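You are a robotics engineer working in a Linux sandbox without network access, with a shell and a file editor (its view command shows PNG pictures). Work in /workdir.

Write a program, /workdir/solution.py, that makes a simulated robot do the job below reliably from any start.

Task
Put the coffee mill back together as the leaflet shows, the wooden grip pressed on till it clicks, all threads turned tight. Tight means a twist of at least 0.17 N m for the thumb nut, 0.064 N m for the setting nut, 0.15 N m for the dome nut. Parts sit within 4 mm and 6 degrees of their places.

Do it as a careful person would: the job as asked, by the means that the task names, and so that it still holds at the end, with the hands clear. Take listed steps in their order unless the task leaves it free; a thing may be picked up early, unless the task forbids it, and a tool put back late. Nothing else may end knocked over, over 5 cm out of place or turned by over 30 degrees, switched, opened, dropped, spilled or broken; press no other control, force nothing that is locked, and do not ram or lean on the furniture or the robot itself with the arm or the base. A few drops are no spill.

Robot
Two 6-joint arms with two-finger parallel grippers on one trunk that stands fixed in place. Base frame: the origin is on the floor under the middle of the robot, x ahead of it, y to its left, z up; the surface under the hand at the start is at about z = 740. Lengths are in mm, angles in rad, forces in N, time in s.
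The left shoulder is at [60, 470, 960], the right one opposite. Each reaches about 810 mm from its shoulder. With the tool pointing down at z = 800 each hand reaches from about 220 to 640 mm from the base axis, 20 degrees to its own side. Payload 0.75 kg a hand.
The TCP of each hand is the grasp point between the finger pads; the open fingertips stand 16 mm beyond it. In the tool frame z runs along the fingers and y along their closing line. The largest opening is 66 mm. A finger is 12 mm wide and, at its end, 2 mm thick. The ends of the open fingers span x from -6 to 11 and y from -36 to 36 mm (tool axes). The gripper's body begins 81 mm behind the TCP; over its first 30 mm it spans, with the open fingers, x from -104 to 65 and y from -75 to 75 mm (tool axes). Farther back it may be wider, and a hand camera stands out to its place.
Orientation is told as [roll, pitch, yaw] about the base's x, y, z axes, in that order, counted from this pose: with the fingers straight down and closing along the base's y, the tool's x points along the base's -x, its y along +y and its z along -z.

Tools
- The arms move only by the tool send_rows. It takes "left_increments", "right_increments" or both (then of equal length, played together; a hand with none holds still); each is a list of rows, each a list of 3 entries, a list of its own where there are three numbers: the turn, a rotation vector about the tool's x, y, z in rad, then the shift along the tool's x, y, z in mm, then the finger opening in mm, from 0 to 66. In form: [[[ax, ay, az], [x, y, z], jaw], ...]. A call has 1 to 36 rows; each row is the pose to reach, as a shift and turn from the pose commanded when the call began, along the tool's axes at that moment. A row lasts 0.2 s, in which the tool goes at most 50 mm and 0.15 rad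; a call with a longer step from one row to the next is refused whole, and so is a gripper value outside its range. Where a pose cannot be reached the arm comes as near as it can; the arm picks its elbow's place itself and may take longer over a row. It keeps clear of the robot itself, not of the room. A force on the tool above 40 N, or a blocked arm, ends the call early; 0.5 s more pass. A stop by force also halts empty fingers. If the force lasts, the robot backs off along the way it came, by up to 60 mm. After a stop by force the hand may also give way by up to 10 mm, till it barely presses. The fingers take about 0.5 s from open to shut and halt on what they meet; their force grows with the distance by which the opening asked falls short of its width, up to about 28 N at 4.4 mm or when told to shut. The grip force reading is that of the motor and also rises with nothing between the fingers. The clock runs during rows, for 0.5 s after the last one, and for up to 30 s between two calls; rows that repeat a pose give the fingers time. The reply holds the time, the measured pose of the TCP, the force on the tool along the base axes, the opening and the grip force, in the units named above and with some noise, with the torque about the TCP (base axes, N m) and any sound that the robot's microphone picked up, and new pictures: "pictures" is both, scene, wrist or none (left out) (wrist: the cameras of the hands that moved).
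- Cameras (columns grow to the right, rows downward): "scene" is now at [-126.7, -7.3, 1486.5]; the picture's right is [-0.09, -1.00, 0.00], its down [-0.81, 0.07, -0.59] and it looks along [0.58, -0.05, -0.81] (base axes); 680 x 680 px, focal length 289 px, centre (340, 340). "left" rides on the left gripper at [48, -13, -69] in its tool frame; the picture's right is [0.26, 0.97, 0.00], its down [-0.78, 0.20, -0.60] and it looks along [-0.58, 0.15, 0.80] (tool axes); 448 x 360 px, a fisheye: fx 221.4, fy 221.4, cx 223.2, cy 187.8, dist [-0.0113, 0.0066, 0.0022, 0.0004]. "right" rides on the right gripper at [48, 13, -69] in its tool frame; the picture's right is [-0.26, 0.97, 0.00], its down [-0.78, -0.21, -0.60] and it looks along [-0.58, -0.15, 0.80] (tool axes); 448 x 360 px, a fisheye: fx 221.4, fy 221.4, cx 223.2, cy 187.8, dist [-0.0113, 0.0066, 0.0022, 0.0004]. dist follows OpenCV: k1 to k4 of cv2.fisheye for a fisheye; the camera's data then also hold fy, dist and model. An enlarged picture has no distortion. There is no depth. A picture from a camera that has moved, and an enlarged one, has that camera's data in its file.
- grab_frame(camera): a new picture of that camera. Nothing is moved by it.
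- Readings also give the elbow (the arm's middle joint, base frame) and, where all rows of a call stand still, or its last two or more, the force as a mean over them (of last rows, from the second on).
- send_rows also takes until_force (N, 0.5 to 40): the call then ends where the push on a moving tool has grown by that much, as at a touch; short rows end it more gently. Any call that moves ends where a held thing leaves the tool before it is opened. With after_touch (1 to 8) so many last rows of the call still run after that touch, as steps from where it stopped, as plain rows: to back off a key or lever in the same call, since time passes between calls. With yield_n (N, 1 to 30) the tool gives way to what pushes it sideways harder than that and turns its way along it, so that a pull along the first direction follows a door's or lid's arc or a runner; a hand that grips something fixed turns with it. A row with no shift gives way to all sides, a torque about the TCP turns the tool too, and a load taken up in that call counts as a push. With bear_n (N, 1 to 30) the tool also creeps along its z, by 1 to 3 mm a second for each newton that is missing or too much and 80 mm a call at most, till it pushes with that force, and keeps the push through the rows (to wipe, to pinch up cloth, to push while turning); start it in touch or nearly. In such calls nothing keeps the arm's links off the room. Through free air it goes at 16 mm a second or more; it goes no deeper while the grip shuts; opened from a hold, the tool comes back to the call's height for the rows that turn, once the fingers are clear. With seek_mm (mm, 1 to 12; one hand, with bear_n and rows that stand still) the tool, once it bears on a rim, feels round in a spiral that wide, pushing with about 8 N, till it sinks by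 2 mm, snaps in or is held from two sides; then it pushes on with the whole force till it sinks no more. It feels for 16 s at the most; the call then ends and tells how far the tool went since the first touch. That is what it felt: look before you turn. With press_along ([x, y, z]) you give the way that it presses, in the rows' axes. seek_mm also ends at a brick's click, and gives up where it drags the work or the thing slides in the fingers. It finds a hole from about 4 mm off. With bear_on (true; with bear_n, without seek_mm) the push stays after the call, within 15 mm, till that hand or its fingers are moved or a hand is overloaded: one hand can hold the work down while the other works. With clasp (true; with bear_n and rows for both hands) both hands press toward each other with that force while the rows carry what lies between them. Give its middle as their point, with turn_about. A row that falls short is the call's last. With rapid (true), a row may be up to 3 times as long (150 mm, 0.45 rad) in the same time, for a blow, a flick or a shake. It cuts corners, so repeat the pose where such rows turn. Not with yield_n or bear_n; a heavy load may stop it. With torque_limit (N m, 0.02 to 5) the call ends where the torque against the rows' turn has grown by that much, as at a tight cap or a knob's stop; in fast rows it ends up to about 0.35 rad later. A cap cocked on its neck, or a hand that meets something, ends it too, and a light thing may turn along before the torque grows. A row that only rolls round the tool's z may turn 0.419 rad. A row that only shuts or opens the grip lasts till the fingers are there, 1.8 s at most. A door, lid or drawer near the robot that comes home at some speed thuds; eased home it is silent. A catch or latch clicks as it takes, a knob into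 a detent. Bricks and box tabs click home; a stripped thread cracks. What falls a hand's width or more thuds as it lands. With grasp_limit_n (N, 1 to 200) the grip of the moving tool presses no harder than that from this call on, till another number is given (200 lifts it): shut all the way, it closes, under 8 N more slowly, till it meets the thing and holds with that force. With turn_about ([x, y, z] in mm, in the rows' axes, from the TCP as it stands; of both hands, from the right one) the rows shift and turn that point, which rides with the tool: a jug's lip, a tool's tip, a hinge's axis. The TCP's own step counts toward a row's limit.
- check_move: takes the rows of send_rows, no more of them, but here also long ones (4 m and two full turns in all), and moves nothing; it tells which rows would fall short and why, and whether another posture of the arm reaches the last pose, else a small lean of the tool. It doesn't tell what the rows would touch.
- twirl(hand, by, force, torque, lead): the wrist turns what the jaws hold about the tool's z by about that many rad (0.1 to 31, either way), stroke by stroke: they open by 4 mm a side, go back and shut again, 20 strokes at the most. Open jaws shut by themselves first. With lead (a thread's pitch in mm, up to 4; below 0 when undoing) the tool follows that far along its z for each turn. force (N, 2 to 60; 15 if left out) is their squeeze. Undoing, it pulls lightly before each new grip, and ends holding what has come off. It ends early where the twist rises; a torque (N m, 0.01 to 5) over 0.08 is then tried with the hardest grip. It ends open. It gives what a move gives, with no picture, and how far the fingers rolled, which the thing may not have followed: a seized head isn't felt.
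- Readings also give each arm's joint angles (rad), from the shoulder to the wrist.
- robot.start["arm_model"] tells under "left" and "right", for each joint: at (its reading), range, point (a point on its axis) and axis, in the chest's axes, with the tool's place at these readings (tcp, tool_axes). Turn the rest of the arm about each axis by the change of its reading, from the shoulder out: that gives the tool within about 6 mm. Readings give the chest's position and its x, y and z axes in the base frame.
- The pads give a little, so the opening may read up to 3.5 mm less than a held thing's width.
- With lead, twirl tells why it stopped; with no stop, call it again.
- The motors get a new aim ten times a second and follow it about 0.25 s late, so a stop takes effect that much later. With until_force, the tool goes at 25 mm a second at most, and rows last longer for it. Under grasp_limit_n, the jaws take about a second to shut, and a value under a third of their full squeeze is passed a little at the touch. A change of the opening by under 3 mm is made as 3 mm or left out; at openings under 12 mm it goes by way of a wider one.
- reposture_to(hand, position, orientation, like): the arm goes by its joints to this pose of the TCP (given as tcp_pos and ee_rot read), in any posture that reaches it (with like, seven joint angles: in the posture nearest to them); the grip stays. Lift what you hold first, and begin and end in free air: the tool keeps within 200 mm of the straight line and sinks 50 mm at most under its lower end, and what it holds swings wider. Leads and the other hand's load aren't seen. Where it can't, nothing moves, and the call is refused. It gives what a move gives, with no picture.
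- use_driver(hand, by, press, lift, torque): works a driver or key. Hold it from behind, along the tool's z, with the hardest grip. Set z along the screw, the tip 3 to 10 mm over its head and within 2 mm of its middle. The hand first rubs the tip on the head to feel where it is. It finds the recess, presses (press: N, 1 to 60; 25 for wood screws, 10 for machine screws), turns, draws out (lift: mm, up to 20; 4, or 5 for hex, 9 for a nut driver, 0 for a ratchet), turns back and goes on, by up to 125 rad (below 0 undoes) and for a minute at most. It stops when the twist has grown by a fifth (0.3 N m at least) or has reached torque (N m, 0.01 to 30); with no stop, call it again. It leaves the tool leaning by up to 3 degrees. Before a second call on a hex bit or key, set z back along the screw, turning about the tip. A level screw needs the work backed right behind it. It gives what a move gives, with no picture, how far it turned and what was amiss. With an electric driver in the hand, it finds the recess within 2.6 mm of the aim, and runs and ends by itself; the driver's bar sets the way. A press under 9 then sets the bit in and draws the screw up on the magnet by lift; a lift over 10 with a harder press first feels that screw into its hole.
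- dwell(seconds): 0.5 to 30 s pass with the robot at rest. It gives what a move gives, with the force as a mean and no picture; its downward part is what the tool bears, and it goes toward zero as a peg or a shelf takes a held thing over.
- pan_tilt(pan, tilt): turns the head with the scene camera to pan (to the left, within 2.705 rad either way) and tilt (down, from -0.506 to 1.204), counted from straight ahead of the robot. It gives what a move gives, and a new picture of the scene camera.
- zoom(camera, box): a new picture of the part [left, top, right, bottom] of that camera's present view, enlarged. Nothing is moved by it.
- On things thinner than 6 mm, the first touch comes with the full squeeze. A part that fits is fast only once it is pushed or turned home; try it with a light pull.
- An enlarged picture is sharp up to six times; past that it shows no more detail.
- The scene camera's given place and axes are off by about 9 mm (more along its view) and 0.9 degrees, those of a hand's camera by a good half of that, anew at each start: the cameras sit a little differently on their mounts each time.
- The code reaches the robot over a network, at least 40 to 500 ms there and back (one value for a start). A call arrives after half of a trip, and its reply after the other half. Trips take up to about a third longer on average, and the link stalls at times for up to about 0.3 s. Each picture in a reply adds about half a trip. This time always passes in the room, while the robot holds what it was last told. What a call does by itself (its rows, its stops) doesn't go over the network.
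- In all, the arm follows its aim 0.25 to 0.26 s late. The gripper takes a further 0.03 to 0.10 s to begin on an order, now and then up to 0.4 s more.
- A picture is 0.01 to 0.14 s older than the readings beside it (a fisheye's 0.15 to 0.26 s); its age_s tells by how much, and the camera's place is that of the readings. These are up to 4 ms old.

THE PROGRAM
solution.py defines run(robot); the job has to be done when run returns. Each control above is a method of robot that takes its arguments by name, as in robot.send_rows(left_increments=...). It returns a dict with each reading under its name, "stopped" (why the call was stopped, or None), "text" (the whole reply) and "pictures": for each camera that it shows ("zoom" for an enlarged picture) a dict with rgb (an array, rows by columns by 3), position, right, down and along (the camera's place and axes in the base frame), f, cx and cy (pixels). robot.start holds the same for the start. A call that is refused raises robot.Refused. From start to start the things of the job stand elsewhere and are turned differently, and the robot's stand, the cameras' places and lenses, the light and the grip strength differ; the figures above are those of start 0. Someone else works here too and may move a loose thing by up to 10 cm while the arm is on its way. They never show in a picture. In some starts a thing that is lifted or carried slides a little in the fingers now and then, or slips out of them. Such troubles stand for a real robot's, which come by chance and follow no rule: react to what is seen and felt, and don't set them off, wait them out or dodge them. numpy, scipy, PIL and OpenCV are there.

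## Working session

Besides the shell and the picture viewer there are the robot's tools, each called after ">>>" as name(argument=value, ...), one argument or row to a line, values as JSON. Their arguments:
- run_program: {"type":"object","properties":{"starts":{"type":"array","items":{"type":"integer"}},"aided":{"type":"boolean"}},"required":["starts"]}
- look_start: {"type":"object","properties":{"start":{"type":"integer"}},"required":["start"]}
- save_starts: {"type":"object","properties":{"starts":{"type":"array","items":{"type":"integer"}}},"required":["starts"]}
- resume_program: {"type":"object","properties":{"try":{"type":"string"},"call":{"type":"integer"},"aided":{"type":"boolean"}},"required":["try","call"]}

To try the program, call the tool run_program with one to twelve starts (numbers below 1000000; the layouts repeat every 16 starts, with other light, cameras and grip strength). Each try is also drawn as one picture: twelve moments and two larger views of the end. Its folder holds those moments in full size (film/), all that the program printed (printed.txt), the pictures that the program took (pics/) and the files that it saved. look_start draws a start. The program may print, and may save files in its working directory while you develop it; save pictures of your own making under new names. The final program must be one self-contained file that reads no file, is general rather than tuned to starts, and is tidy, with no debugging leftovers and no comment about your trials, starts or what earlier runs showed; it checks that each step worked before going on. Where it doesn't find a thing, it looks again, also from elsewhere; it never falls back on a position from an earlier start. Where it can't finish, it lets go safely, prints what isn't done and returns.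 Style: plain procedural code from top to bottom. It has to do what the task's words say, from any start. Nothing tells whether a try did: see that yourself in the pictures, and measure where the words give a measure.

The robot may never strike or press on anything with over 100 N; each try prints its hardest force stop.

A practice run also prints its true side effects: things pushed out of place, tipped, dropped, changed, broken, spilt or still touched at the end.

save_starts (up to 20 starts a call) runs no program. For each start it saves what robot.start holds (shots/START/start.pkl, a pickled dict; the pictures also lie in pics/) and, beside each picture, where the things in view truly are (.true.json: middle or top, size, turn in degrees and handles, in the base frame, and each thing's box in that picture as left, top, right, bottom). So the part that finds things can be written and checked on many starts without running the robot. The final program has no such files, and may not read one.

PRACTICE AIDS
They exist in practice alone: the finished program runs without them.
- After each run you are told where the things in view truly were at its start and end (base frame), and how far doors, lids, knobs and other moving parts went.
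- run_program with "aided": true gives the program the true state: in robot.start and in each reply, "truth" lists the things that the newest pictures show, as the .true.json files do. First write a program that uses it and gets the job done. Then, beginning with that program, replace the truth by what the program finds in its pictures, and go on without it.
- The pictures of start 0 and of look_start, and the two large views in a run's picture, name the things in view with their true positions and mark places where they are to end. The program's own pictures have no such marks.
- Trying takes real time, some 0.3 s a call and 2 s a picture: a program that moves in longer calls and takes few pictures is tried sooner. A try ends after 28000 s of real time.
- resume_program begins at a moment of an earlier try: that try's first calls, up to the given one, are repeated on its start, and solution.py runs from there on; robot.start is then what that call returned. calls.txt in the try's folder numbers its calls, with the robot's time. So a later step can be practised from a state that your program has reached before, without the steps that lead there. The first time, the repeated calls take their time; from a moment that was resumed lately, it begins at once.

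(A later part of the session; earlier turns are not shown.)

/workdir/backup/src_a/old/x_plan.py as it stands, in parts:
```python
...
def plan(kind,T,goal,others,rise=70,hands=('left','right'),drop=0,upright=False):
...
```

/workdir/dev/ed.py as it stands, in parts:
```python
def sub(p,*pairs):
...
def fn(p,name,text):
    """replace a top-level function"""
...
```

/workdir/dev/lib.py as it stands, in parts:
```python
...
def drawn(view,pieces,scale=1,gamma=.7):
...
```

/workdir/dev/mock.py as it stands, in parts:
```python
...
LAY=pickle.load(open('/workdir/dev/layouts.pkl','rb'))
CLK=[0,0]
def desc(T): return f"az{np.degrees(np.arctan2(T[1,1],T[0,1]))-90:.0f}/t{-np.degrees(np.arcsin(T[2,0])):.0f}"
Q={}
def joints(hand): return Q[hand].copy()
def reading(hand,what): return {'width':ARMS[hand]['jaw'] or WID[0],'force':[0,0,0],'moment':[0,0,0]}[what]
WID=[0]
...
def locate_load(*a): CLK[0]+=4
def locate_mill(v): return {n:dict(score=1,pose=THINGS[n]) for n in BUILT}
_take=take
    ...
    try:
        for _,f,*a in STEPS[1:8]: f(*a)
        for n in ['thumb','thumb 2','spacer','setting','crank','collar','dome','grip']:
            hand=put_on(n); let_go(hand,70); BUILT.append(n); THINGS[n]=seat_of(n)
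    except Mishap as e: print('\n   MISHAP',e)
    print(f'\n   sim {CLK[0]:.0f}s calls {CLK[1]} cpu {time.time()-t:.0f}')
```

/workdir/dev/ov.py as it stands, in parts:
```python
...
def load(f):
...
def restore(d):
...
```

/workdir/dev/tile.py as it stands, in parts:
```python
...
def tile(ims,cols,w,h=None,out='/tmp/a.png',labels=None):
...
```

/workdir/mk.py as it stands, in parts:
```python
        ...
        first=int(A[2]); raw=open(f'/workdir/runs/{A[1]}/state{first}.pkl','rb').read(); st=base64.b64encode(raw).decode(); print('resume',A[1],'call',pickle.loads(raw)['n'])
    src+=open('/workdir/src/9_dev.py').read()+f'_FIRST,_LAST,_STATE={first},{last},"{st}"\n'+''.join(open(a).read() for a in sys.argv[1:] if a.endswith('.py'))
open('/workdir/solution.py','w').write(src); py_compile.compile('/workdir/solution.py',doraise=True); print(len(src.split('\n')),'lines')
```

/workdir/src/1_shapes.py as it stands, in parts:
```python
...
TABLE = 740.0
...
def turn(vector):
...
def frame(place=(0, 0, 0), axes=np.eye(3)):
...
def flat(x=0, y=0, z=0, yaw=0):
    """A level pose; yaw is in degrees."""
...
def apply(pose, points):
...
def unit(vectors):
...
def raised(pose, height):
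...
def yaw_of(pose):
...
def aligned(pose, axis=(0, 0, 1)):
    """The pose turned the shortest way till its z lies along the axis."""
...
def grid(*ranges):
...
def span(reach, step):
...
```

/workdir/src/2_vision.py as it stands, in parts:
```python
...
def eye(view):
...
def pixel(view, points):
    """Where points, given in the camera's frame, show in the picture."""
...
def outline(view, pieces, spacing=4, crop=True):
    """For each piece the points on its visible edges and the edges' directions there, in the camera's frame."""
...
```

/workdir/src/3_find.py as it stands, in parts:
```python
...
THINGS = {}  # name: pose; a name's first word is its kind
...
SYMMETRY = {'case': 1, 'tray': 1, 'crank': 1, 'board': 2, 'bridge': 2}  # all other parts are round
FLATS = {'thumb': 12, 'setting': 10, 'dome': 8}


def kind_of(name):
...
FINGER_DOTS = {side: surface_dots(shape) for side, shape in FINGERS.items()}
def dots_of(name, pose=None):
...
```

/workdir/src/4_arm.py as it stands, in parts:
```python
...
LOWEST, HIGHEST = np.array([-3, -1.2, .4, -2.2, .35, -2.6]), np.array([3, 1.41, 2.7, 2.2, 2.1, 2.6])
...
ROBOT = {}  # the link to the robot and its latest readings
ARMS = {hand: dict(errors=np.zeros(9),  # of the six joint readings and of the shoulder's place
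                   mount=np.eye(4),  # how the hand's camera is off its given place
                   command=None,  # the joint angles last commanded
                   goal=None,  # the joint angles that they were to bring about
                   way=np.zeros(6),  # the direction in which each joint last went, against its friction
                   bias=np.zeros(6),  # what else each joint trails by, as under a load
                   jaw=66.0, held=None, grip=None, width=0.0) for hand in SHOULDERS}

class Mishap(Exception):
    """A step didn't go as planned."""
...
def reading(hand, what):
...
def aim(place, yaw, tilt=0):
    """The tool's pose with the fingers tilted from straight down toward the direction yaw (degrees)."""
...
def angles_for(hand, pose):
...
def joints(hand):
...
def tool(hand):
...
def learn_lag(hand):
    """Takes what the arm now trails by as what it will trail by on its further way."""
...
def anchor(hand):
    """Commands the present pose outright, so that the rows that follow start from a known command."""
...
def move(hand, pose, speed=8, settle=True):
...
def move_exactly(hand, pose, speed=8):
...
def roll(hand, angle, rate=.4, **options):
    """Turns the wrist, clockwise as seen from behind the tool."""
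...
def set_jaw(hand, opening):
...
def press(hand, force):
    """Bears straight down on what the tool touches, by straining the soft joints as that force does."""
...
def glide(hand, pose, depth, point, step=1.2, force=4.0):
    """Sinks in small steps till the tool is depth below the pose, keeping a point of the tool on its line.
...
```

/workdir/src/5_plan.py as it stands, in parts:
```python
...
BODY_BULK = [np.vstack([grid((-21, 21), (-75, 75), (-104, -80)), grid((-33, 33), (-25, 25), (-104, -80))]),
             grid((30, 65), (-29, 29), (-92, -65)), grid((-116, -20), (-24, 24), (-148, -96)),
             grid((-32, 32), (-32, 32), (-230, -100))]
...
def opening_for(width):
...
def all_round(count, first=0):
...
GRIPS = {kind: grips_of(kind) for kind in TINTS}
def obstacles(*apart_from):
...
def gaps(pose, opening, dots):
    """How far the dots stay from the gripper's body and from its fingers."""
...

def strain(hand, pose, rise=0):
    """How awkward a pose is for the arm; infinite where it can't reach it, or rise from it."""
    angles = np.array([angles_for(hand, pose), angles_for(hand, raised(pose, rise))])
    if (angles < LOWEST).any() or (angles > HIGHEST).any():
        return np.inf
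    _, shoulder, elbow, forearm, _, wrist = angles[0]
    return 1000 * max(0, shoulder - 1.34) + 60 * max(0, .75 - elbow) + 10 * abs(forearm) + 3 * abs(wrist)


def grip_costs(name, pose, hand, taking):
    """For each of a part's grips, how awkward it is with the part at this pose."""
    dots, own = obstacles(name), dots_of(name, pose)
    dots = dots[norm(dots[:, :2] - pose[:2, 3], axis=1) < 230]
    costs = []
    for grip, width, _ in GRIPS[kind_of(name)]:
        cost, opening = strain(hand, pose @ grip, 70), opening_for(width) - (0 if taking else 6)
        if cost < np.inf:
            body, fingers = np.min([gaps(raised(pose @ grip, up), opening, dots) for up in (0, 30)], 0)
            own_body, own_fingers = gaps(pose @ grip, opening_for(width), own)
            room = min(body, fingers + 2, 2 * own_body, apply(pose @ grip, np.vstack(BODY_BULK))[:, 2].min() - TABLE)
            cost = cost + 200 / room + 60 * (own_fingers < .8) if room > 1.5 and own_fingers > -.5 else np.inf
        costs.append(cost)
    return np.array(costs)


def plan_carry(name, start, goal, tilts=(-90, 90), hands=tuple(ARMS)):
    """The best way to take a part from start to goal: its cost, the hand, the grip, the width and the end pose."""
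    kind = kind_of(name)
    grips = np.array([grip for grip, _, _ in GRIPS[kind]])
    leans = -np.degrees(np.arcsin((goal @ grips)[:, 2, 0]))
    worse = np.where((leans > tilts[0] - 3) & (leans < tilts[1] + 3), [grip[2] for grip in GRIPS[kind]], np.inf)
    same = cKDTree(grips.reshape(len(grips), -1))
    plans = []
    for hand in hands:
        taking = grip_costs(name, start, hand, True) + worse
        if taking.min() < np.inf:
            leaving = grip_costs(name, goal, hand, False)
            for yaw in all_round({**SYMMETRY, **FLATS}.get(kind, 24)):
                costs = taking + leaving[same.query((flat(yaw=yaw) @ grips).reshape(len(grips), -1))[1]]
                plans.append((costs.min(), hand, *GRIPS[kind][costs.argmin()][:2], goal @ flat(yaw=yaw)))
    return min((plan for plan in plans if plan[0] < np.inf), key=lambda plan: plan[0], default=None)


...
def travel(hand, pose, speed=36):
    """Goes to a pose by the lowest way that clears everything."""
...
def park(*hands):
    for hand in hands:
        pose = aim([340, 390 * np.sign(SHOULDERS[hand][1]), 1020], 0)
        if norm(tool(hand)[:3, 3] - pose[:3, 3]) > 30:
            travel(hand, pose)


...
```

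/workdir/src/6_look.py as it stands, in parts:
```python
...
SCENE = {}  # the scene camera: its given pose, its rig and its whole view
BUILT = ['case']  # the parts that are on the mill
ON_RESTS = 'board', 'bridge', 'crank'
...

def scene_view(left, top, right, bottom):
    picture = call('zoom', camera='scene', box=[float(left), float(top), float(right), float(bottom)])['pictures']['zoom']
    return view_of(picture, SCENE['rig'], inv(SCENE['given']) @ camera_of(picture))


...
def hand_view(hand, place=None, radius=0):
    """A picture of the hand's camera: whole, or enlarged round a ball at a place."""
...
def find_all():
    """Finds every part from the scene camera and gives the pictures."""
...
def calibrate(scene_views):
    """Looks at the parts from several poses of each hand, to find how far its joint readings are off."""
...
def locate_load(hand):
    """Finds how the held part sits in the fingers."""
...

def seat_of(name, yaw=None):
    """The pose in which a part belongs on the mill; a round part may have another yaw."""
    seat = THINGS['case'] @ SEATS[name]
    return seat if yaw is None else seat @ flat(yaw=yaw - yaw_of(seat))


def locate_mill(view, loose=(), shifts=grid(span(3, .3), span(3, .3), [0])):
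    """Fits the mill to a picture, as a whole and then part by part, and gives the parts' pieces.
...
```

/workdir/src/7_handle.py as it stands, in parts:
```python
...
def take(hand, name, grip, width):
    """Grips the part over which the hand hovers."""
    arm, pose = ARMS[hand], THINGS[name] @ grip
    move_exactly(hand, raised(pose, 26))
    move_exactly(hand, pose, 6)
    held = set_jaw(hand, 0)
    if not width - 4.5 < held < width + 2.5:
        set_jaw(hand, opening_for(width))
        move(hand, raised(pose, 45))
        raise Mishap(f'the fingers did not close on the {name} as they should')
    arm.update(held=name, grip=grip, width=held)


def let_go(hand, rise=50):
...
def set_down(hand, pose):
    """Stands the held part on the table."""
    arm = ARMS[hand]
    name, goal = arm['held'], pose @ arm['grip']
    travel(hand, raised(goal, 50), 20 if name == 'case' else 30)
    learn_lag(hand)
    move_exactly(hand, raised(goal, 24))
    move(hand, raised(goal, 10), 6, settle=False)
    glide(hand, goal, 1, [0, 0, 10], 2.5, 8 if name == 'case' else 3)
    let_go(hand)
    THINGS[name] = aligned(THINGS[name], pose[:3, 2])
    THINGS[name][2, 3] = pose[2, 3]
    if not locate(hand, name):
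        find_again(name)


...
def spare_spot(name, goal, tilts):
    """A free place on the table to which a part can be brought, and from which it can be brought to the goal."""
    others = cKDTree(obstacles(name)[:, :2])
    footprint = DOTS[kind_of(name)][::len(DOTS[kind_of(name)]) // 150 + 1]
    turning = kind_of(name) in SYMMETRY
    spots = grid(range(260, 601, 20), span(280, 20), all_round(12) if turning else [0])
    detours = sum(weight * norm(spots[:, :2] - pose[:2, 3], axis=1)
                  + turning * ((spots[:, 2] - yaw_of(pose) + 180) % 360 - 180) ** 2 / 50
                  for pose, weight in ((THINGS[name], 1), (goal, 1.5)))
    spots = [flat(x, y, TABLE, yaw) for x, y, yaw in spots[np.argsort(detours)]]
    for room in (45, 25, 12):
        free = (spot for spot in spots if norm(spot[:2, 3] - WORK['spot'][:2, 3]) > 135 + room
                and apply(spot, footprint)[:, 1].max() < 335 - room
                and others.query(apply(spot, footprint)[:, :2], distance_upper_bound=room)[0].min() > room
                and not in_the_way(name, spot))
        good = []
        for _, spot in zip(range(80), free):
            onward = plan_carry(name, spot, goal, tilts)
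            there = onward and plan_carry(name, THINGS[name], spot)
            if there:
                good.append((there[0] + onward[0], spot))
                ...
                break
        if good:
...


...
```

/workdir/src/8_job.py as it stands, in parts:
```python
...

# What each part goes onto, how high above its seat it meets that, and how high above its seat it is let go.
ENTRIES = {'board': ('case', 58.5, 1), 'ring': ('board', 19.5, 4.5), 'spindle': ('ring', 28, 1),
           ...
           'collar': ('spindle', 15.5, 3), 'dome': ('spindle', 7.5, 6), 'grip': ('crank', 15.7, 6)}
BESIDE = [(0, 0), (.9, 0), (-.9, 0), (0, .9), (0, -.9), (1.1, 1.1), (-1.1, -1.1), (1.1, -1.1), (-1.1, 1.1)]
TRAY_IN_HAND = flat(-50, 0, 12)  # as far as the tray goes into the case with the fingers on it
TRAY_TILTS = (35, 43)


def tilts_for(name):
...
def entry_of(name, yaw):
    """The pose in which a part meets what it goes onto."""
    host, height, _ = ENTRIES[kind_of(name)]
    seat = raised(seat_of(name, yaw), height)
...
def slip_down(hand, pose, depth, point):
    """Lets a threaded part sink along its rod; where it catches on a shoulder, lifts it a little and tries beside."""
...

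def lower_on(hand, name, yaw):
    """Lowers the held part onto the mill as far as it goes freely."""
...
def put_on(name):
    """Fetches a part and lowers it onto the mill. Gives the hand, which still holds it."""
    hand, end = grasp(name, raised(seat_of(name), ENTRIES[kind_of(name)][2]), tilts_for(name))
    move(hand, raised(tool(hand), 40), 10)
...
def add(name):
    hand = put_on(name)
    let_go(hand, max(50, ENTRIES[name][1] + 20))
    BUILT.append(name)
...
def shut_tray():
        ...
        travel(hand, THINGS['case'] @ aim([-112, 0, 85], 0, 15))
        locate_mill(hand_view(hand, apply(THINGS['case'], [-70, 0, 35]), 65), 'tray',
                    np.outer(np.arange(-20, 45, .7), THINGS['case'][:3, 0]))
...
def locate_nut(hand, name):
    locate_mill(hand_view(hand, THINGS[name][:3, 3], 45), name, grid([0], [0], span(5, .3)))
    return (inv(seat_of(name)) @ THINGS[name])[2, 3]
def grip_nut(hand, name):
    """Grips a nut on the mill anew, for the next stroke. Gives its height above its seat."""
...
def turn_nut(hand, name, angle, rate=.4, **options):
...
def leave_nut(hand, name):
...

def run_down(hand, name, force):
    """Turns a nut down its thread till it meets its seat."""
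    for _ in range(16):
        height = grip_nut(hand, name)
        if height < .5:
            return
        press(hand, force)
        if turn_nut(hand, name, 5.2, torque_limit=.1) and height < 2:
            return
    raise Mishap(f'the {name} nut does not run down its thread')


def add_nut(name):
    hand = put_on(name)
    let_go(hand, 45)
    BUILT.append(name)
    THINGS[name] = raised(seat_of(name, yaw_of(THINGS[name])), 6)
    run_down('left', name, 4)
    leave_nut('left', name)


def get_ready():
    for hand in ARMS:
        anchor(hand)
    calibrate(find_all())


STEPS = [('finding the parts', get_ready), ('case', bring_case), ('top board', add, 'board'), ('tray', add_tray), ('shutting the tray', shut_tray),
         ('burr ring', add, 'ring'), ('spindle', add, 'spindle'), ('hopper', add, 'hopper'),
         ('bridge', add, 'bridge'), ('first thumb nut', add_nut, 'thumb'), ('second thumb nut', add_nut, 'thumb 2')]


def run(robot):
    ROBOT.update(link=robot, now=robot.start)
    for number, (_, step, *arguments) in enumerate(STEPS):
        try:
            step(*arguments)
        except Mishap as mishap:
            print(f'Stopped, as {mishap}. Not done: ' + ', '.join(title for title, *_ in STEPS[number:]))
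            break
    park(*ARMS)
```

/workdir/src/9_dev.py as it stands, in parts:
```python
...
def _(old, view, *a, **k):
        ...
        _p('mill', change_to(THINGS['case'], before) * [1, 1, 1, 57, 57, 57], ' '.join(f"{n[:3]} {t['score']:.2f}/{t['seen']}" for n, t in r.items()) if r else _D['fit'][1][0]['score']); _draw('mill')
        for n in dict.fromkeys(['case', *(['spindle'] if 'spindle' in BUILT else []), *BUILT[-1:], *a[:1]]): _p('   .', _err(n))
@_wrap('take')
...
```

View /tmp/a.png

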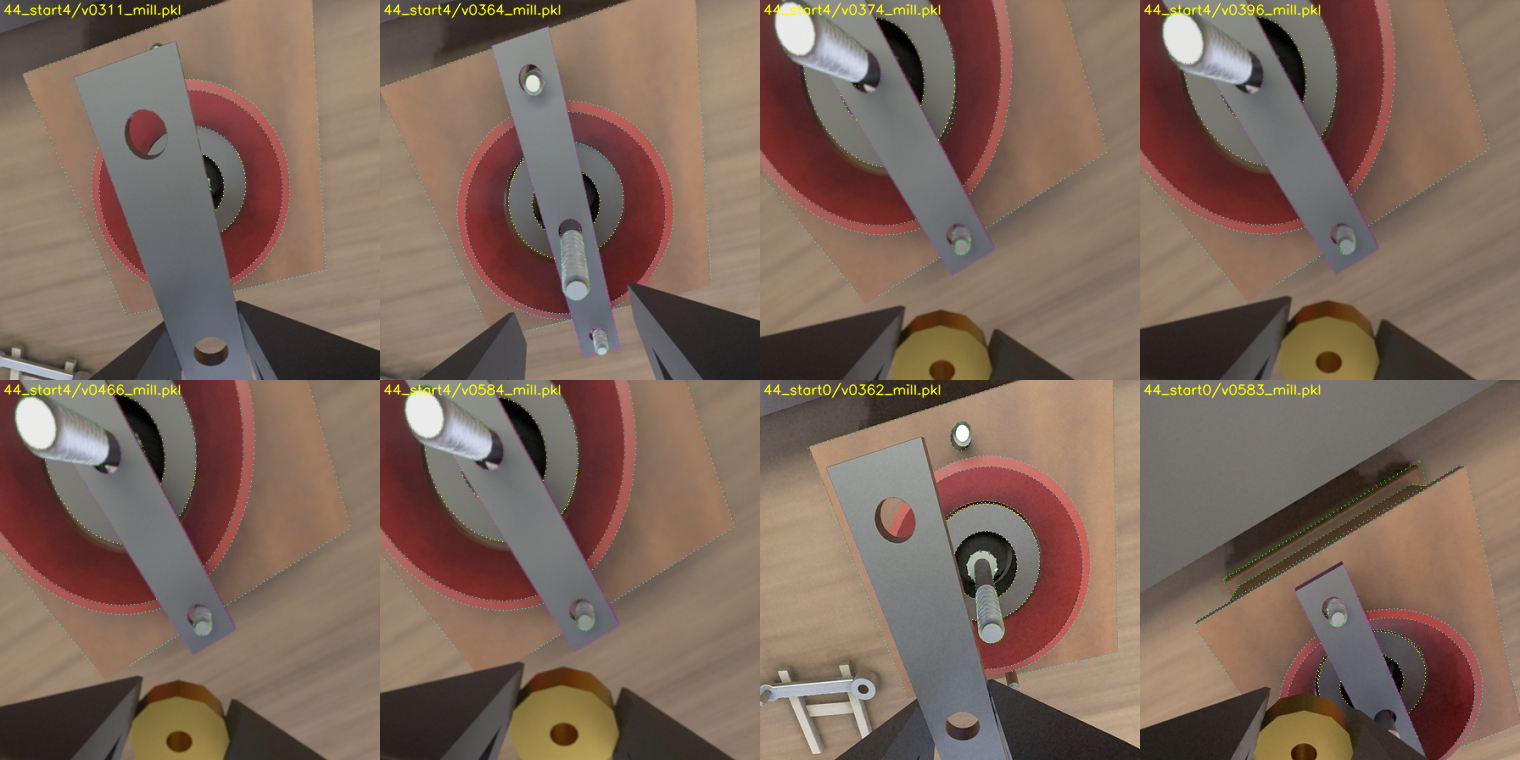

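```bash
cd /workdir; cat > dev/t6.py <<'E'
import sys; sys.path.insert(0,'/workdir/dev')
from ov import *
ims=[];lab=[]
F=[f for a in sys.argv[2:] for f in sorted(glob.glob('/workdir/runs/%s/v*%s*mill.pkl'%tuple(a.split(':'))))]
for f in F:
    v,P,d=load(f); restore(d)
    r=locate_mill(v,['case'])
    name=[a['held'] for a in ARMS.values() if a['held']][0]
    c=pixel(v,apply(inv(eye(v)),raised(seat_of(name),8)[:3,3])).astype(int)*4
    im=drawn(v,[],4) if 0 else cv2.resize(v['rgb'][:,:,::-1],None,fx=4,fy=4,interpolation=cv2.INTER_CUBIC)
    for i,(Pp,_) in enumerate(outline(v,list(r.values()),2)):
        for u in (pixel(v,Pp)+.5)*4-.5: cv2.circle(im,(int(u[0]),int(u[1])),1,(0,255,0) if i==0 else (255,0,255),-1)
    ims.append(im[c[1]-150:c[1]+150,c[0]-150:c[0]+150]); lab.append(f[-24:])
tile(ims[:12],3,300,labels=lab)
E
python3 dev/t6.py case 044_start4:0374 044_start4:0396 044_start4:0466 044_start4:0584 044_start0:0480 044_start0:0583
```

```text
(no output)
```

View /tmp/a.png

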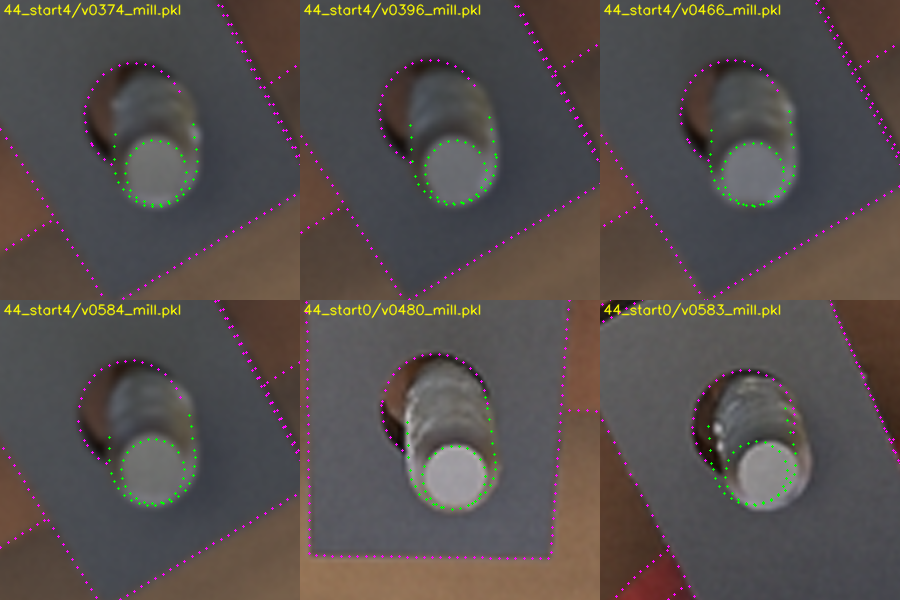

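```bash
cd /workdir; python3 - <<'E'
exec(open('dev/ed.py').read())
s=open('src/6_look.py').read()
a=s.index("BUILT = ['case']"); b=s.index("\n\ndef scene_view")
tables=s[a:b]; open('src/6_look.py','w').write(s[:a]+s[b:])
entries='''# What each part goes onto, and how high above its seat it hovers, meets that thing and is let go.
ENTRIES = {'board': ('case', 88, 58.5, 1), 'ring': ('board', 50, 19.5, 4.5), 'spindle': ('ring', 58, 28, 1),
           'hopper': ('ring', 105, 5, 1), 'bridge': ('spindle', 86, 58, 1), 'thumb': ('case', 42, 12.5, 7),
           'spacer': ('spindle', 80, 52, 4), 'setting': ('spindle', 68, 39.5, 8), 'crank': ('spindle', 58, 29.5, 1),
           'collar': ('spindle', 44, 15.5, 3), 'dome': ('spindle', 36, 7.5, 6), 'grip': ('crank', 46, 15.7, 6)}
'''
sub('3_find.py',"FLATS = {'thumb': 12, 'setting': 10, 'dome': 8}\n","FLATS = {'thumb': 12, 'setting': 10, 'dome': 8}\n"+tables+entries)
fn('5_plan.py','strain','''
def strain(hand, pose, rise=0):
    """How awkward a pose is for the arm; infinite where it can't reach it, or rise from it."""
    angles = np.array([angles_for(hand, pose), angles_for(hand, raised(pose, rise))])
    if (angles < LOWEST).any() or (angles > HIGHEST).any():
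        return np.inf
    _, shoulder, elbow, forearm, _, wrist = angles[0]
    return (1000 * max(0, shoulder - 1.34) + 60 * max(0, .75 - elbow) + 200 * max(0, .6 - angles[:, 2].min())
            + 10 * abs(forearm) + 3 * abs(wrist))
''')
fn('5_plan.py','grip_costs','''
def grip_costs(name, pose, hand, wanted, narrower=0):
    """For each of the wanted grips, how awkward it is with the part at this pose."""
    kind, dots, own = kind_of(name), obstacles(name), dots_of(name, pose)
    dots = dots[norm(dots[:, :2] - pose[:2, 3], axis=1) < 230]
    rise = ENTRIES[kind][1] + 8 if pose[2, 3] > TABLE + 50 else 60
    costs = np.full(len(wanted), np.inf)
    for i in np.flatnonzero(wanted):
        grip, width, _ = GRIPS[kind][i]
        cost, opening = strain(hand, pose @ grip, rise), opening_for(width)
        if cost < np.inf:
            body, fingers = np.min([gaps(raised(pose @ grip, up), opening - narrower, dots) for up in (0, 30)], 0)
            own_body, own_fingers = gaps(pose @ grip, opening, own)
            room = min(body, fingers + 2, 2 * own_body, apply(pose @ grip, np.vstack(BODY_BULK))[:, 2].min() - TABLE)
            if room > 1.5 and own_fingers > -.5:
                costs[i] = cost + 200 / room + 60 * (own_fingers < .8)
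    return costs
''')
fn('5_plan.py','plan_carry','''
def plan_carry(name, start, goal, tilts=(-90, 90)):
    """The best way to take a part from start to goal: its cost, the hand, the grip, the width and the end pose."""
    kind = kind_of(name)
    grips = np.array([grip for grip, _, _ in GRIPS[kind]])
    leans = -np.degrees(np.arcsin((goal @ grips)[:, 2, 0]))
    yaws = all_round({**SYMMETRY, **FLATS}.get(kind, 24))
    turned = np.array([flat(yaw=yaw) @ grips for yaw in yaws])
    twins = cKDTree(grips.reshape(-1, 16)).query(turned.reshape(len(yaws), -1, 16))[1]
    plans = []
    for hand in ARMS:
        taking = grip_costs(name, start, hand, (leans > tilts[0] - 3) & (leans < tilts[1] + 3))
        leaving = grip_costs(name, goal, hand, np.isin(np.arange(len(grips)), twins[:, taking < np.inf]), 6)
        costs = taking + leaving[twins] + [worse for _, _, worse in GRIPS[kind]]
        way, best = np.unravel_index(costs.argmin(), costs.shape)
        plans.append((costs.min(), hand, *GRIPS[kind][best][:2], goal @ flat(yaw=yaws[way])))
    return min((plan for plan in plans if plan[0] < np.inf), key=lambda plan: plan[0], default=None)
''')
sub('6_look.py',"def seat_of(",'''def vantage(hand, pose, marks):
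    """A pose near the given one from which the camera sees the marks past the fingers and their load."""
    arm = ARMS[hand]
    to_camera, load = inv(arm['mount'] @ arm['lens']['mount']), dots_of(arm['held'], inv(arm['grip']))
    fingers = [dots + [0, side * arm['width'] / 2, 0] for side, dots in FINGER_DOTS.items()]
    screens, around = cKDTree(unit(apply(to_camera, np.vstack([load, *fingers])))), cKDTree(obstacles(arm['held']))

    def cost(step):
        rays = unit(apply(to_camera @ inv(pose), marks - step))
        free = np.minimum(screens.query(rays)[0], .75 - np.arccos(rays[:, 2]))
        return strain(hand, frame(step) @ pose) + norm(step) - 800 * np.minimum(free, .15).sum()

    def room(step):
        there = frame(step) @ pose
        return min(*gaps(there, arm['width'], around.data), around.query(apply(there, load[::3]), 1, 0, 2, 13)[0].min(), 12)

    for step in sorted(grid(span(72, 9), span(72, 9), (0, 18)), key=cost):
        if min(room(step), room(step / 2)) >= room(0 * step):
            return frame(step) @ pose


def seat_of(''')
sub('7_handle.py',"""    move_exactly(hand, pose, 6)
    held =""","""    move(hand, raised(pose, 8), 6, settle=False)
    glide(hand, pose, -1, [0, 0, 10], 2)
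    held =""",
"""    spots = [flat(x, y, TABLE, yaw) for x, y, yaw in spots[np.argsort(detours)]]
    for room in (45, 25, 12):
        free = (spot for spot in spots if""","""    spots = [flat(x, y, TABLE, yaw) for x, y, yaw in spots[np.argsort(detours)]]
    for room, drop in ((45, 0), (25, 0), (25, 5), (12, 5)):
        free = (raised(spot, drop) for spot in spots if""",
"onward = plan_carry(name, spot, goal, tilts)","onward = plan_carry(name, raised(spot, -drop), goal, tilts)",
"    THINGS[name][2, 3] = pose[2, 3]\n","    THINGS[name][2, 3] = TABLE\n")
s=open('src/8_job.py').read()
a=s.index("# What each part goes"); b=s.index("BESIDE =")
s=s[:a]+s[b:]
s=s[:s.index("def run_down")]+'''def run_down(hand, name, force):
    """Turns a nut down its thread till it meets its seat."""
    for _ in range(16):
        height = grip_nut(hand, name)
        press(hand, force)
        if height < .5 or turn_nut(hand, name, 5.2, torque_limit=.1) and height < 2:
            return
    raise Mishap(f'the {name} nut does not run down its thread')


def tighten(hand, name, torque, force):
    """Turns a nut on in short steps till the wrist feels the torque beyond its own friction."""
    for _ in range(4):
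        grip_nut(hand, name)
        press(hand, force)
        while joints(hand)[5] < HIGHEST[5] - .1:
            missing = torque + WRIST_FRICTION - reading(hand, 'moment')[2]
            if missing < 0 and call('dwell', seconds=1)[f'{hand}_moment'][2] > torque + WRIST_FRICTION:
                return leave_nut(hand, name)
            turn_nut(hand, name, np.clip(1.3 * missing, .08, .4), .2)
    raise Mishap(f'the {name} nut does not come tight')


def add_nut(name, force):
    hand = put_on(name)
    if name == 'dome':  # it stands on the very tip of the spindle till its thread has caught
        press(hand, 3)
        roll(hand, HIGHEST[5] - joints(hand)[5], .25)
    let_go(hand, 60)
    BUILT.append(name)
    THINGS[name] = raised(seat_of(name, yaw_of(THINGS[name])), 6)
    run_down('left', name, force)
    leave_nut('left', name)


def tighten_thumb_nuts():
    for name, torque in (('thumb 2', .1), ('thumb', .27), ('thumb 2', .27)):
        tighten('left', name, torque, 10)


def bar_crank():
    """Sets the right hand's fingers on both sides of the crank, so that the spindle can't turn."""
    fork = flat(yaw=4) @ aim([0, -70, 7], 90, 80)
    park('left')
    ARMS['right']['jaw'] = 50
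    travel('right', seat_of('crank') @ flat(0, -55, 25) @ fork)
    locate_mill(hand_view('right', THINGS['crank'][:3, 3], 70))
    move_exactly('right', aligned(seat_of('crank')) @ flat(0, -42) @ fork)
    move_exactly('right', aligned(seat_of('crank')) @ fork)
    set_jaw('right', 20)
    ARMS['right']['barring'] = True


def add_dome():
    hand = put_on('dome')
    press(hand, 3)
    roll(hand, HIGHEST[5] - joints(hand)[5], .25)  # it stands on the very tip of the spindle till its thread has caught
    let_go(hand, 45)
    BUILT.append('dome')
    THINGS['dome'] = raised(seat_of('dome', yaw_of(THINGS['dome'])), 6)
    bar_crank()
    run_down('left', 'dome', 5)
    tighten('left', 'dome', .25, 8)
    set_jaw('right', 50)
    move('right', tool('right') @ frame([0, 0, -55]))
    ARMS['right']['barring'] = False


def add_grip():
    hand = put_on('grip')
    for force in range(4, 20, 2):
        press(hand, force)
        if 'snap' in ROBOT['now']['text']:
            break
    let_go(hand)
    BUILT.append('grip')
    THINGS['grip'] = THINGS['crank'] @ flat(0, -80.2, 5.3)
    locate_mill(hand_view(hand))


def get_ready():
    for hand in ARMS:
        anchor(hand)
    calibrate(find_all())


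STEPS = [('finding the parts', get_ready), ('case', bring_case), ('top board', add, 'board'), ('tray', add_tray),
         ('shutting the tray', shut_tray), ('burr ring', add, 'ring'), ('spindle', add, 'spindle'),
         ('hopper', add, 'hopper'), ('bridge', add, 'bridge'), ('first thumb nut', add_nut, 'thumb', 4),
         ('second thumb nut', add_nut, 'thumb 2', 4), ('tightening the thumb nuts', tighten_thumb_nuts),
         ('spacer', add, 'spacer'), ('setting nut', add_nut, 'setting', 9),
         ('tightening the setting nut', tighten, 'left', 'setting', .1, 18), ('crank', add, 'crank'),
         ('collar', add, 'collar'), ('dome nut', add_dome), ('wooden grip', add_grip)]


'''+s[s.index("def run(robot)"):]
open('src/8_job.py','w').write(s)
sub('8_job.py',"TRAY_TILTS = (35, 43)\n","TRAY_TILTS = (35, 43)\nWRIST_FRICTION = .08  # N m\n",
"""    if name == 'dome':  # it stands on the very tip of the spindle till its thread has caught
        press(hand, 3)
        roll(hand, HIGHEST[5] - joints(hand)[5], .25)
""","",
"host, height, _ = ENTRIES","host, _, height, _ = ENTRIES",
"ENTRIES[kind_of(name)][2]), tilts_for","ENTRIES[kind_of(name)][3]), tilts_for",
"max(50, ENTRIES[name][1] + 20)","max(50, ENTRIES[name][2] + 20)",
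"65), 'tray',","65), ['tray'],","45), name, grid","45), [name], grid")
fn('8_job.py','lower_on','''
def take_aim(hand, name, yaw):
    """Brings the held part over the mill, looks at both, and gives the tool's pose in which they meet."""
    arm, (_, hover, height, _) = ARMS[hand], ENTRIES[kind_of(name)]
    entry, studs = entry_of(name, yaw), apply(THINGS['case'], [(0, -50, 143), (0, 50, 143)])
    marks = {'board': studs, 'bridge': [*studs, entry[:3, 3], entry[:3, 3]]}.get(name, [entry[:3, 3]])
    travel(hand, vantage(hand, raised(entry, hover - height) @ arm['grip'], np.array(marks)), 30)
    learn_lag(hand)
    locate_load(hand)
    if name == 'board':
        locate_mill(hand_view(hand, THINGS['case'][:3, 3] + [0, 0, 110], 90))
    else:
        rods = {'bridge': ['case', 'spindle'], 'thumb': ['case']}.get(kind_of(name), ['spindle'] * ('bridge' in BUILT))
        locate_mill(hand_view(hand, entry[:3, 3] - [0, 0, 15], 50), rods)
    return entry_of(name, yaw) @ arm['grip']


def lower_on(hand, name, yaw):
    """Lowers the held part onto the mill as far as it goes freely."""
    host, hover, height, last = ENTRIES[kind_of(name)]
    for x, y in BESIDE[:1] + BESIDE:
        pose = frame([x, y, 0]) @ take_aim(hand, name, yaw)
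        point = inv(ARMS[hand]['grip'])[:3, 3]
        move_exactly(hand, raised(pose, hover - height - 4))
        move(hand, raised(pose, 11), 6, settle=False)
        if glide(hand, pose, min(4, height - last), point, force=3):
            if name == 'bridge':  # on the spindle now, it has yet to meet the studs
                slip_down(hand, pose, 25, point)
                pose[:2, 3] += seat_of(name)[:2, 3] - apply(pose, point)[:2]
            if slip_down(hand, pose, height - last, point):
                return
        press(hand, 0)
        move(hand, raised(pose, hover - height))
    raise Mishap(f'the {name} does not go onto the {host}')
''')
sub('4_arm.py',"jaw=66.0, held=None, grip=None, width=0.0)","jaw=66.0, held=None, grip=None, width=0.0, barring=False)")
sub('5_plan.py',"        if norm(tool(hand)[:3, 3] - pose[:3, 3]) > 30:","        if norm(tool(hand)[:3, 3] - pose[:3, 3]) > 30 and not ARMS[hand]['barring']:")
sub('9_dev.py',"*BUILT[-1:], *a[:1]])","*BUILT[-1:], *(a[0] if a else [])])")
m=open('dev/mock.py').read()
m=m.replace("def locate_mill(v): return {n:dict(score=1,pose=THINGS[n]) for n in BUILT}","""def locate_mill(v,*a):
    for n in BUILT: THINGS[n]=seat_of(n)
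    return {n:dict(score=1,seen=100,pose=THINGS[n]) for n in BUILT}
def call(*a,**k): return {'left_moment':[0,0,1]}
ROBOT['now']={'text':'snap'}
_v=vantage
def vantage(hand,pose,marks):
    r=_v(hand,pose,marks); print('v',(r-pose)[:3,3].round().astype(int),end=''); return r""").replace("'moment':[0,0,0]","'moment':[0,0,1]").replace("STEPS[1:8]","STEPS[1:]")
m=m.replace("""        for n in ['thumb','thumb 2','spacer','setting','crank','collar','dome','grip']:
            hand=put_on(n); let_go(hand,70); BUILT.append(n); THINGS[n]=seat_of(n)
""","")
open('dev/mock.py','w').write(m)
E
python3 dev/mock.py 0 1 7 9 c
```

```text
== 0 thumb:l:az-124/t-0>az-45/t-0@320,220,60 case:r:az-1/t35>az90/t35@262,48,90 board:l:az-18/t35Traceback (most recent call last):
  File "/workdir/dev/mock.py", line 49, in <module>
    for _,f,*a in STEPS[1:]: f(*a)
                             ~^^^^
  File "/workdir/src/8_job.py", line 107, in add
    hand = put_on(name)
  File "/workdir/src/8_job.py", line 102, in put_on
    lower_on(hand, name, yaw_of(end))
    ~~~~~~~~^^^^^^^^^^^^^^^^^^^^^^^^^
  File "/workdir/src/8_job.py", line 83, in lower_on
    pose = frame([x, y, 0]) @ take_aim(hand, name, yaw)
                              ~~~~~~~~^^^^^^^^^^^^^^^^^
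  File "/workdir/src/8_job.py", line 68, in take_aim
    travel(hand, vantage(hand, raised(entry, hover - height) @ arm['grip'], np.array(marks)), 30)
                 ~~~~~~~^^^^^^^^^^^^^^^^^^^^^^^^^^^^^^^^^^^^^^^^^^^^^^^^^^^^^^^^^^^^^^^^^^^^
  File "/workdir/dev/mock.py", line 34, in vantage
    r=_v(hand,pose,marks); print('v',(r-pose)[:3,3].round().astype(int),end=''); return r
  File "/workdir/src/6_look.py", line 198, in vantage
    to_camera, load = inv(arm['mount'] @ arm['lens']['mount']), dots_of(arm['held'], inv(arm['grip']))
                                         ~~~^^^^^^^^
KeyError: 'lens'
```

```bash
cd /workdir; python3 - <<'E'
m=open('dev/mock.py').read()
m=m.replace("CLK=[0,0]\n","CLK=[0,0]\nfor h,a in pickle.load(open('/workdir/runs/044_start0/state1.pkl','rb'))['ARMS'].items(): ARMS[h]['lens']=a['lens']\n",1)
open('dev/mock.py','w').write(m)
E
python3 dev/mock.py 0 1 7 9 c
```

```text
== 0 thumb:l:az-124/t-0>az-45/t-0@320,220,60 case:r:az-1/t35>az90/t35@262,48,90 board:l:az-18/t35v [-72   9   0]>az-90/t35 tray:l:az15/t-0>az30/t-0@480,80,30 tray:r:az30/t43>az90/t43 ring:r:az27/t-0v [ 27 -27  18]>az45/t-0 spindle:r:az32/t12v [-36  27   0]>az75/t12 hopper:r:az-67/t-0v [-9 18  0]>az45/t-0 bridge:r:az82/t12v [  0 -27  18]>az-0/t12 thumb:l:az-45/t-0v [18  0  0]>az-15/t-0  NEAR left thumb 0.5 [310.76  50.08 883.08]
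  NEAR left thumb 0.5 [310.76  50.08 928.08]
 thumb 2:l:az-24/t-0v [  9 -18   0]>az-45/t-0  NEAR left thumb 2 -0.9 [209.9   53.84 875.83]
  NEAR left thumb 2 -2.1 [209.9   53.84 875.83]
  NEAR left thumb 2 -2.1 [209.9   53.84 875.83]
  NEAR left thumb 2 -2.1 [209.9   53.84 920.83]
  NEAR left thumb 2 -0.5 [312.   48.  889.5]
  NEAR left thumb 2 -3.5 [308.82  53.33 873.54]
  NEAR left thumb 2 -4.9 [308.82  53.33 873.54]
  NEAR left thumb 2 -3.8 [308.82  53.33 873.54]
  NEAR left thumb 2 -3.8 [308.82  53.33 918.54]
  NEAR left thumb 2 -0.9 [209.9   53.84 875.83]
  NEAR left thumb 2 -2.1 [209.9   53.84 875.83]
  NEAR left thumb 2 -2.1 [209.9   53.84 875.83]
  NEAR left thumb 2 -2.1 [209.9   53.84 920.83]
 spacer:l:az-28/t-0v [  9 -18   0]>az-60/t-0 setting:l:az-37/t-0v [ 18 -18   0]>az-54/t-0  NEAR left setting 0.9 [257.3   57.81 875.81]
  NEAR left setting -2.2 [257.3   57.81 875.81]
  NEAR left setting -2.5 [257.3   57.81 875.81]
  NEAR left setting -2.5 [257.3   57.81 920.81]
 crank:r:az82/t-0v [-63   9   0]>az-225/t0 collar:r:az9/t12v [9 9 0]>az75/t12 dome:r:az-1/t24>az68/t24@460,40,90 dome:l:az-68/t0v [  9 -18   0]>az-213/t1  NEAR right dome -3.5 [314.83   2.08 900.7 ]
  NEAR left dome 0.4 [260.98  50.13 926.45]
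  NEAR left dome 0.3 [260.34  51.47 921.96]
  NEAR left dome -0.9 [260.34  51.47 921.96]
 grip:r:az54/t-0v [27  0  0]>az60/t-1
   sim 1469s calls 679 cpu 11
== 1 tray:l:az-6/t-0>az60/t-0@320,220,60 case:r:az83/t43>az-180/t43@262,0,90 board:l:az-65/t50>az-30/t50@560,-20,60 board:r:az60/t24v [36  0  0]>az-270/t24 tray:r:az60/t43>az-270/t43 ring:r:az-13/t-0v [18 27 18]>az45/t0 spindle:r:az43/t-0v [ 36 -27   0]>az60/t0 hopper:r:az-251/t0v [0 0 0]>az-210/t-0 bridge:r:az81/t-0v [  9 -36  18]>az-0/t0 thumb:l:az-45/t-0v [18  0  0]>az-15/t0  NEAR left thumb 0.3 [310.9    2.06 882.11]
  NEAR left thumb 0.3 [310.9    2.06 927.11]
 thumb 2:l:az-12/t-0v [  9 -18   0]>az-45/t0  NEAR left thumb 2 -1.4 [210.09   5.9  873.4 ]
  NEAR left thumb 2 -2.4 [210.09   5.9  873.4 ]
  NEAR left thumb 2 -2.5 [210.09   5.9  873.4 ]
  NEAR left thumb 2 -2.5 [210.09   5.9  918.4 ]
  NEAR left thumb 2 -0.5 [312.    0.  889.5]
  NEAR left thumb 2 -3.3 [309.14   5.32 871.13]
  NEAR left thumb 2 -4.5 [309.14   5.32 871.13]
  NEAR left thumb 2 -3.9 [309.14   5.32 871.13]
  NEAR left thumb 2 -3.9 [309.14   5.32 916.13]
  NEAR left thumb 2 -1.4 [210.09   5.9  873.4 ]
  NEAR left thumb 2 -2.4 [210.09   5.9  873.4 ]
  NEAR left thumb 2 -2.5 [210.09   5.9  873.4 ]
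  NEAR left thumb 2 -2.5 [210.09   5.9  918.4 ]
 spacer:l:az-45/t-0v [  9 -18   0]>az-60/t0 setting:l:az-15/t12v [18 -9  0]>az-54/t12  NEAR left setting -0.2 [257.76   9.86 871.5 ]
  NEAR left setting -2.6 [257.76   9.86 871.5 ]
  NEAR left setting -3.4 [257.76   9.86 871.5 ]
  NEAR left setting -3.4 [257.76   9.86 916.5 ]
 crank:r:az81/t-0v [-18  45   0]>az-225/t-0 collar:r:az22/t-0v [ 9 18  0]>az60/t0 dome:r:az1/t-0v [ 9 18  0]>az-82/t1  NEAR right dome -3.5 [314.83 -45.92 900.7 ]
  NEAR left dome 0.5 [260.57   3.33 920.09]
  NEAR left dome -0.6 [260.57   3.33 920.09]
 grip:r:az43/t12v [ 0 18  0]>az60/t11
   sim 1417s calls 656 cpu 13
== 7 tray:l:az-172/t-12>az-90/t-12@420,120,90 case:r:az-4/t43>az-270/t43@262,0,90 board:l:az-60/t35>az-30/t35@480,-40,60 board:r:az-30/t-0v [0 9 0]>az0/t0 tray:r:az-270/t43>az-270/t43 ring:r:az-18/t-0v [18 27 18]>az45/t-0 spindle:r:az20/t12v [ 36 -27   0]>az60/t12 hopper:r:az-254/t0v [0 0 0]>az-210/t0 bridge:r:az-261/t-0v [  9 -36  18]>az0/t0 thumb:l:az-10/t-0v [18  0  0]>az-15/t-0  NEAR left thumb 0.3 [310.9    2.06 882.11]
  NEAR left thumb 0.3 [310.9    2.06 927.11]
 thumb 2:l:az-69/t-0v [  9 -18   0]>az-45/t-0  NEAR left thumb 2 -1.4 [210.09   5.9  873.4 ]
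  NEAR left thumb 2 -2.4 [210.09   5.9  873.4 ]
  NEAR left thumb 2 -2.5 [210.09   5.9  873.4 ]
  NEAR left thumb 2 -2.5 [210.09   5.9  918.4 ]
  NEAR left thumb 2 -0.5 [312.    0.  889.5]
  NEAR left thumb 2 -3.3 [309.14   5.32 871.13]
  NEAR left thumb 2 -4.5 [309.14   5.32 871.13]
  NEAR left thumb 2 -3.9 [309.14   5.32 871.13]
  NEAR left thumb 2 -3.9 [309.14   5.32 916.13]
  NEAR left thumb 2 -1.4 [210.09   5.9  873.4 ]
  NEAR left thumb 2 -2.4 [210.09   5.9  873.4 ]
  NEAR left thumb 2 -2.5 [210.09   5.9  873.4 ]
  NEAR left thumb 2 -2.5 [210.09   5.9  918.4 ]
 spacer:l:az-44/t24v [9 0 0]>az-60/t24 setting:l:az-18/t12v [18 -9  0]>az-54/t12  NEAR left setting -0.2 [257.76   9.86 871.5 ]
  NEAR left setting -2.6 [257.76   9.86 871.5 ]
  NEAR left setting -3.4 [257.76   9.86 871.5 ]
  NEAR left setting -3.4 [257.76   9.86 916.5 ]
 crank:r:az-261/t-0v [-18  45   0]>az-225/t0 collar:r:az18/t-0v [ 9 18  0]>az60/t0 dome:r:az33/t-0v [ 9 18  0]>az-82/t1  NEAR right dome -3.5 [314.83 -45.92 900.7 ]
  NEAR left dome 0.5 [260.57   3.33 920.09]
  NEAR left dome -0.6 [260.57   3.33 920.09]
 grip:r:az5/t35v [0 9 0]>az60/t33
   sim 1427s calls 656 cpu 13
== 9 thumb:l:az16/t-24>az-15/t-24@340,200,-0 case:r:az-6/t50>az-270/t50@262,24,90 board:l:az10/t35v [-72   9   0]>az-90/t35 tray:l:az-18/t24>az0/t24@520,20,0 tray:r:az0/t43>az-270/t43 ring:r:az-216/t-24v [0 0 0]>az-180/t-24 spindle:r:az24/t-0v [ 36 -27   0]>az75/t0 hopper:r:az-61/t-0v [ 0 18  0]>az45/t-0 bridge:r:az-258/t-0v [  9 -36  18]>az0/t-0 thumb:l:az-45/t-0v [18  0  0]>az-15/t-0  NEAR left thumb 0.4 [310.83  26.08 882.6 ]
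  NEAR left thumb 0.4 [310.83  26.08 927.6 ]
 thumb 2:l:az-48/t-0v [  9 -18   0]>az-45/t-0  NEAR left thumb 2 -0.9 [209.99  29.89 874.65]
  NEAR left thumb 2 -2.1 [209.99  29.89 874.65]
  NEAR left thumb 2 -2.1 [209.99  29.89 874.65]
  NEAR left thumb 2 -2.1 [209.99  29.89 919.65]
  NEAR left thumb 2 -0.5 [312.   24.  889.5]
  NEAR left thumb 2 -3.4 [308.97  29.36 872.36]
  NEAR left thumb 2 -4.7 [308.97  29.36 872.36]
  NEAR left thumb 2 -4.0 [308.97  29.36 872.36]
  NEAR left thumb 2 -4.0 [308.97  29.36 917.36]
  NEAR left thumb 2 -0.9 [209.99  29.89 874.65]
  NEAR left thumb 2 -2.1 [209.99  29.89 874.65]
  NEAR left thumb 2 -2.1 [209.99  29.89 874.65]
  NEAR left thumb 2 -2.1 [209.99  29.89 919.65]
 spacer:l:az-43/t-0v [  9 -18   0]>az-60/t-0 setting:l:az-37/t-0v [ 18 -18   0]>az-54/t-0  NEAR left setting -2.7 [257.53  33.88 873.71]
  NEAR left setting -2.2 [257.53  33.88 873.71]
  NEAR left setting -2.2 [257.53  33.88 918.71]
 crank:r:az-258/t-0v [-63   9   0]>az-225/t0 collar:r:az23/t-0v [ 0 18  0]>az75/t0 dome:r:az14/t-0v [36  0  0]>az-81/t1  NEAR right dome -3.5 [314.83 -21.92 900.7 ]
  NEAR left dome 0.4 [260.45  27.42 921.05]
  NEAR left dome -0.7 [260.45  27.42 921.05]
 grip:r:az22/t-0v [18  9  0]>az60/t-1
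   sim 1428s calls 656 cpu 11
```

```bash
cd /workdir; sed -i 's/fork = flat(yaw=4)/fork = flat(yaw=2)/' src/8_job.py; ./mk.py
```

```text
1717 lines
```

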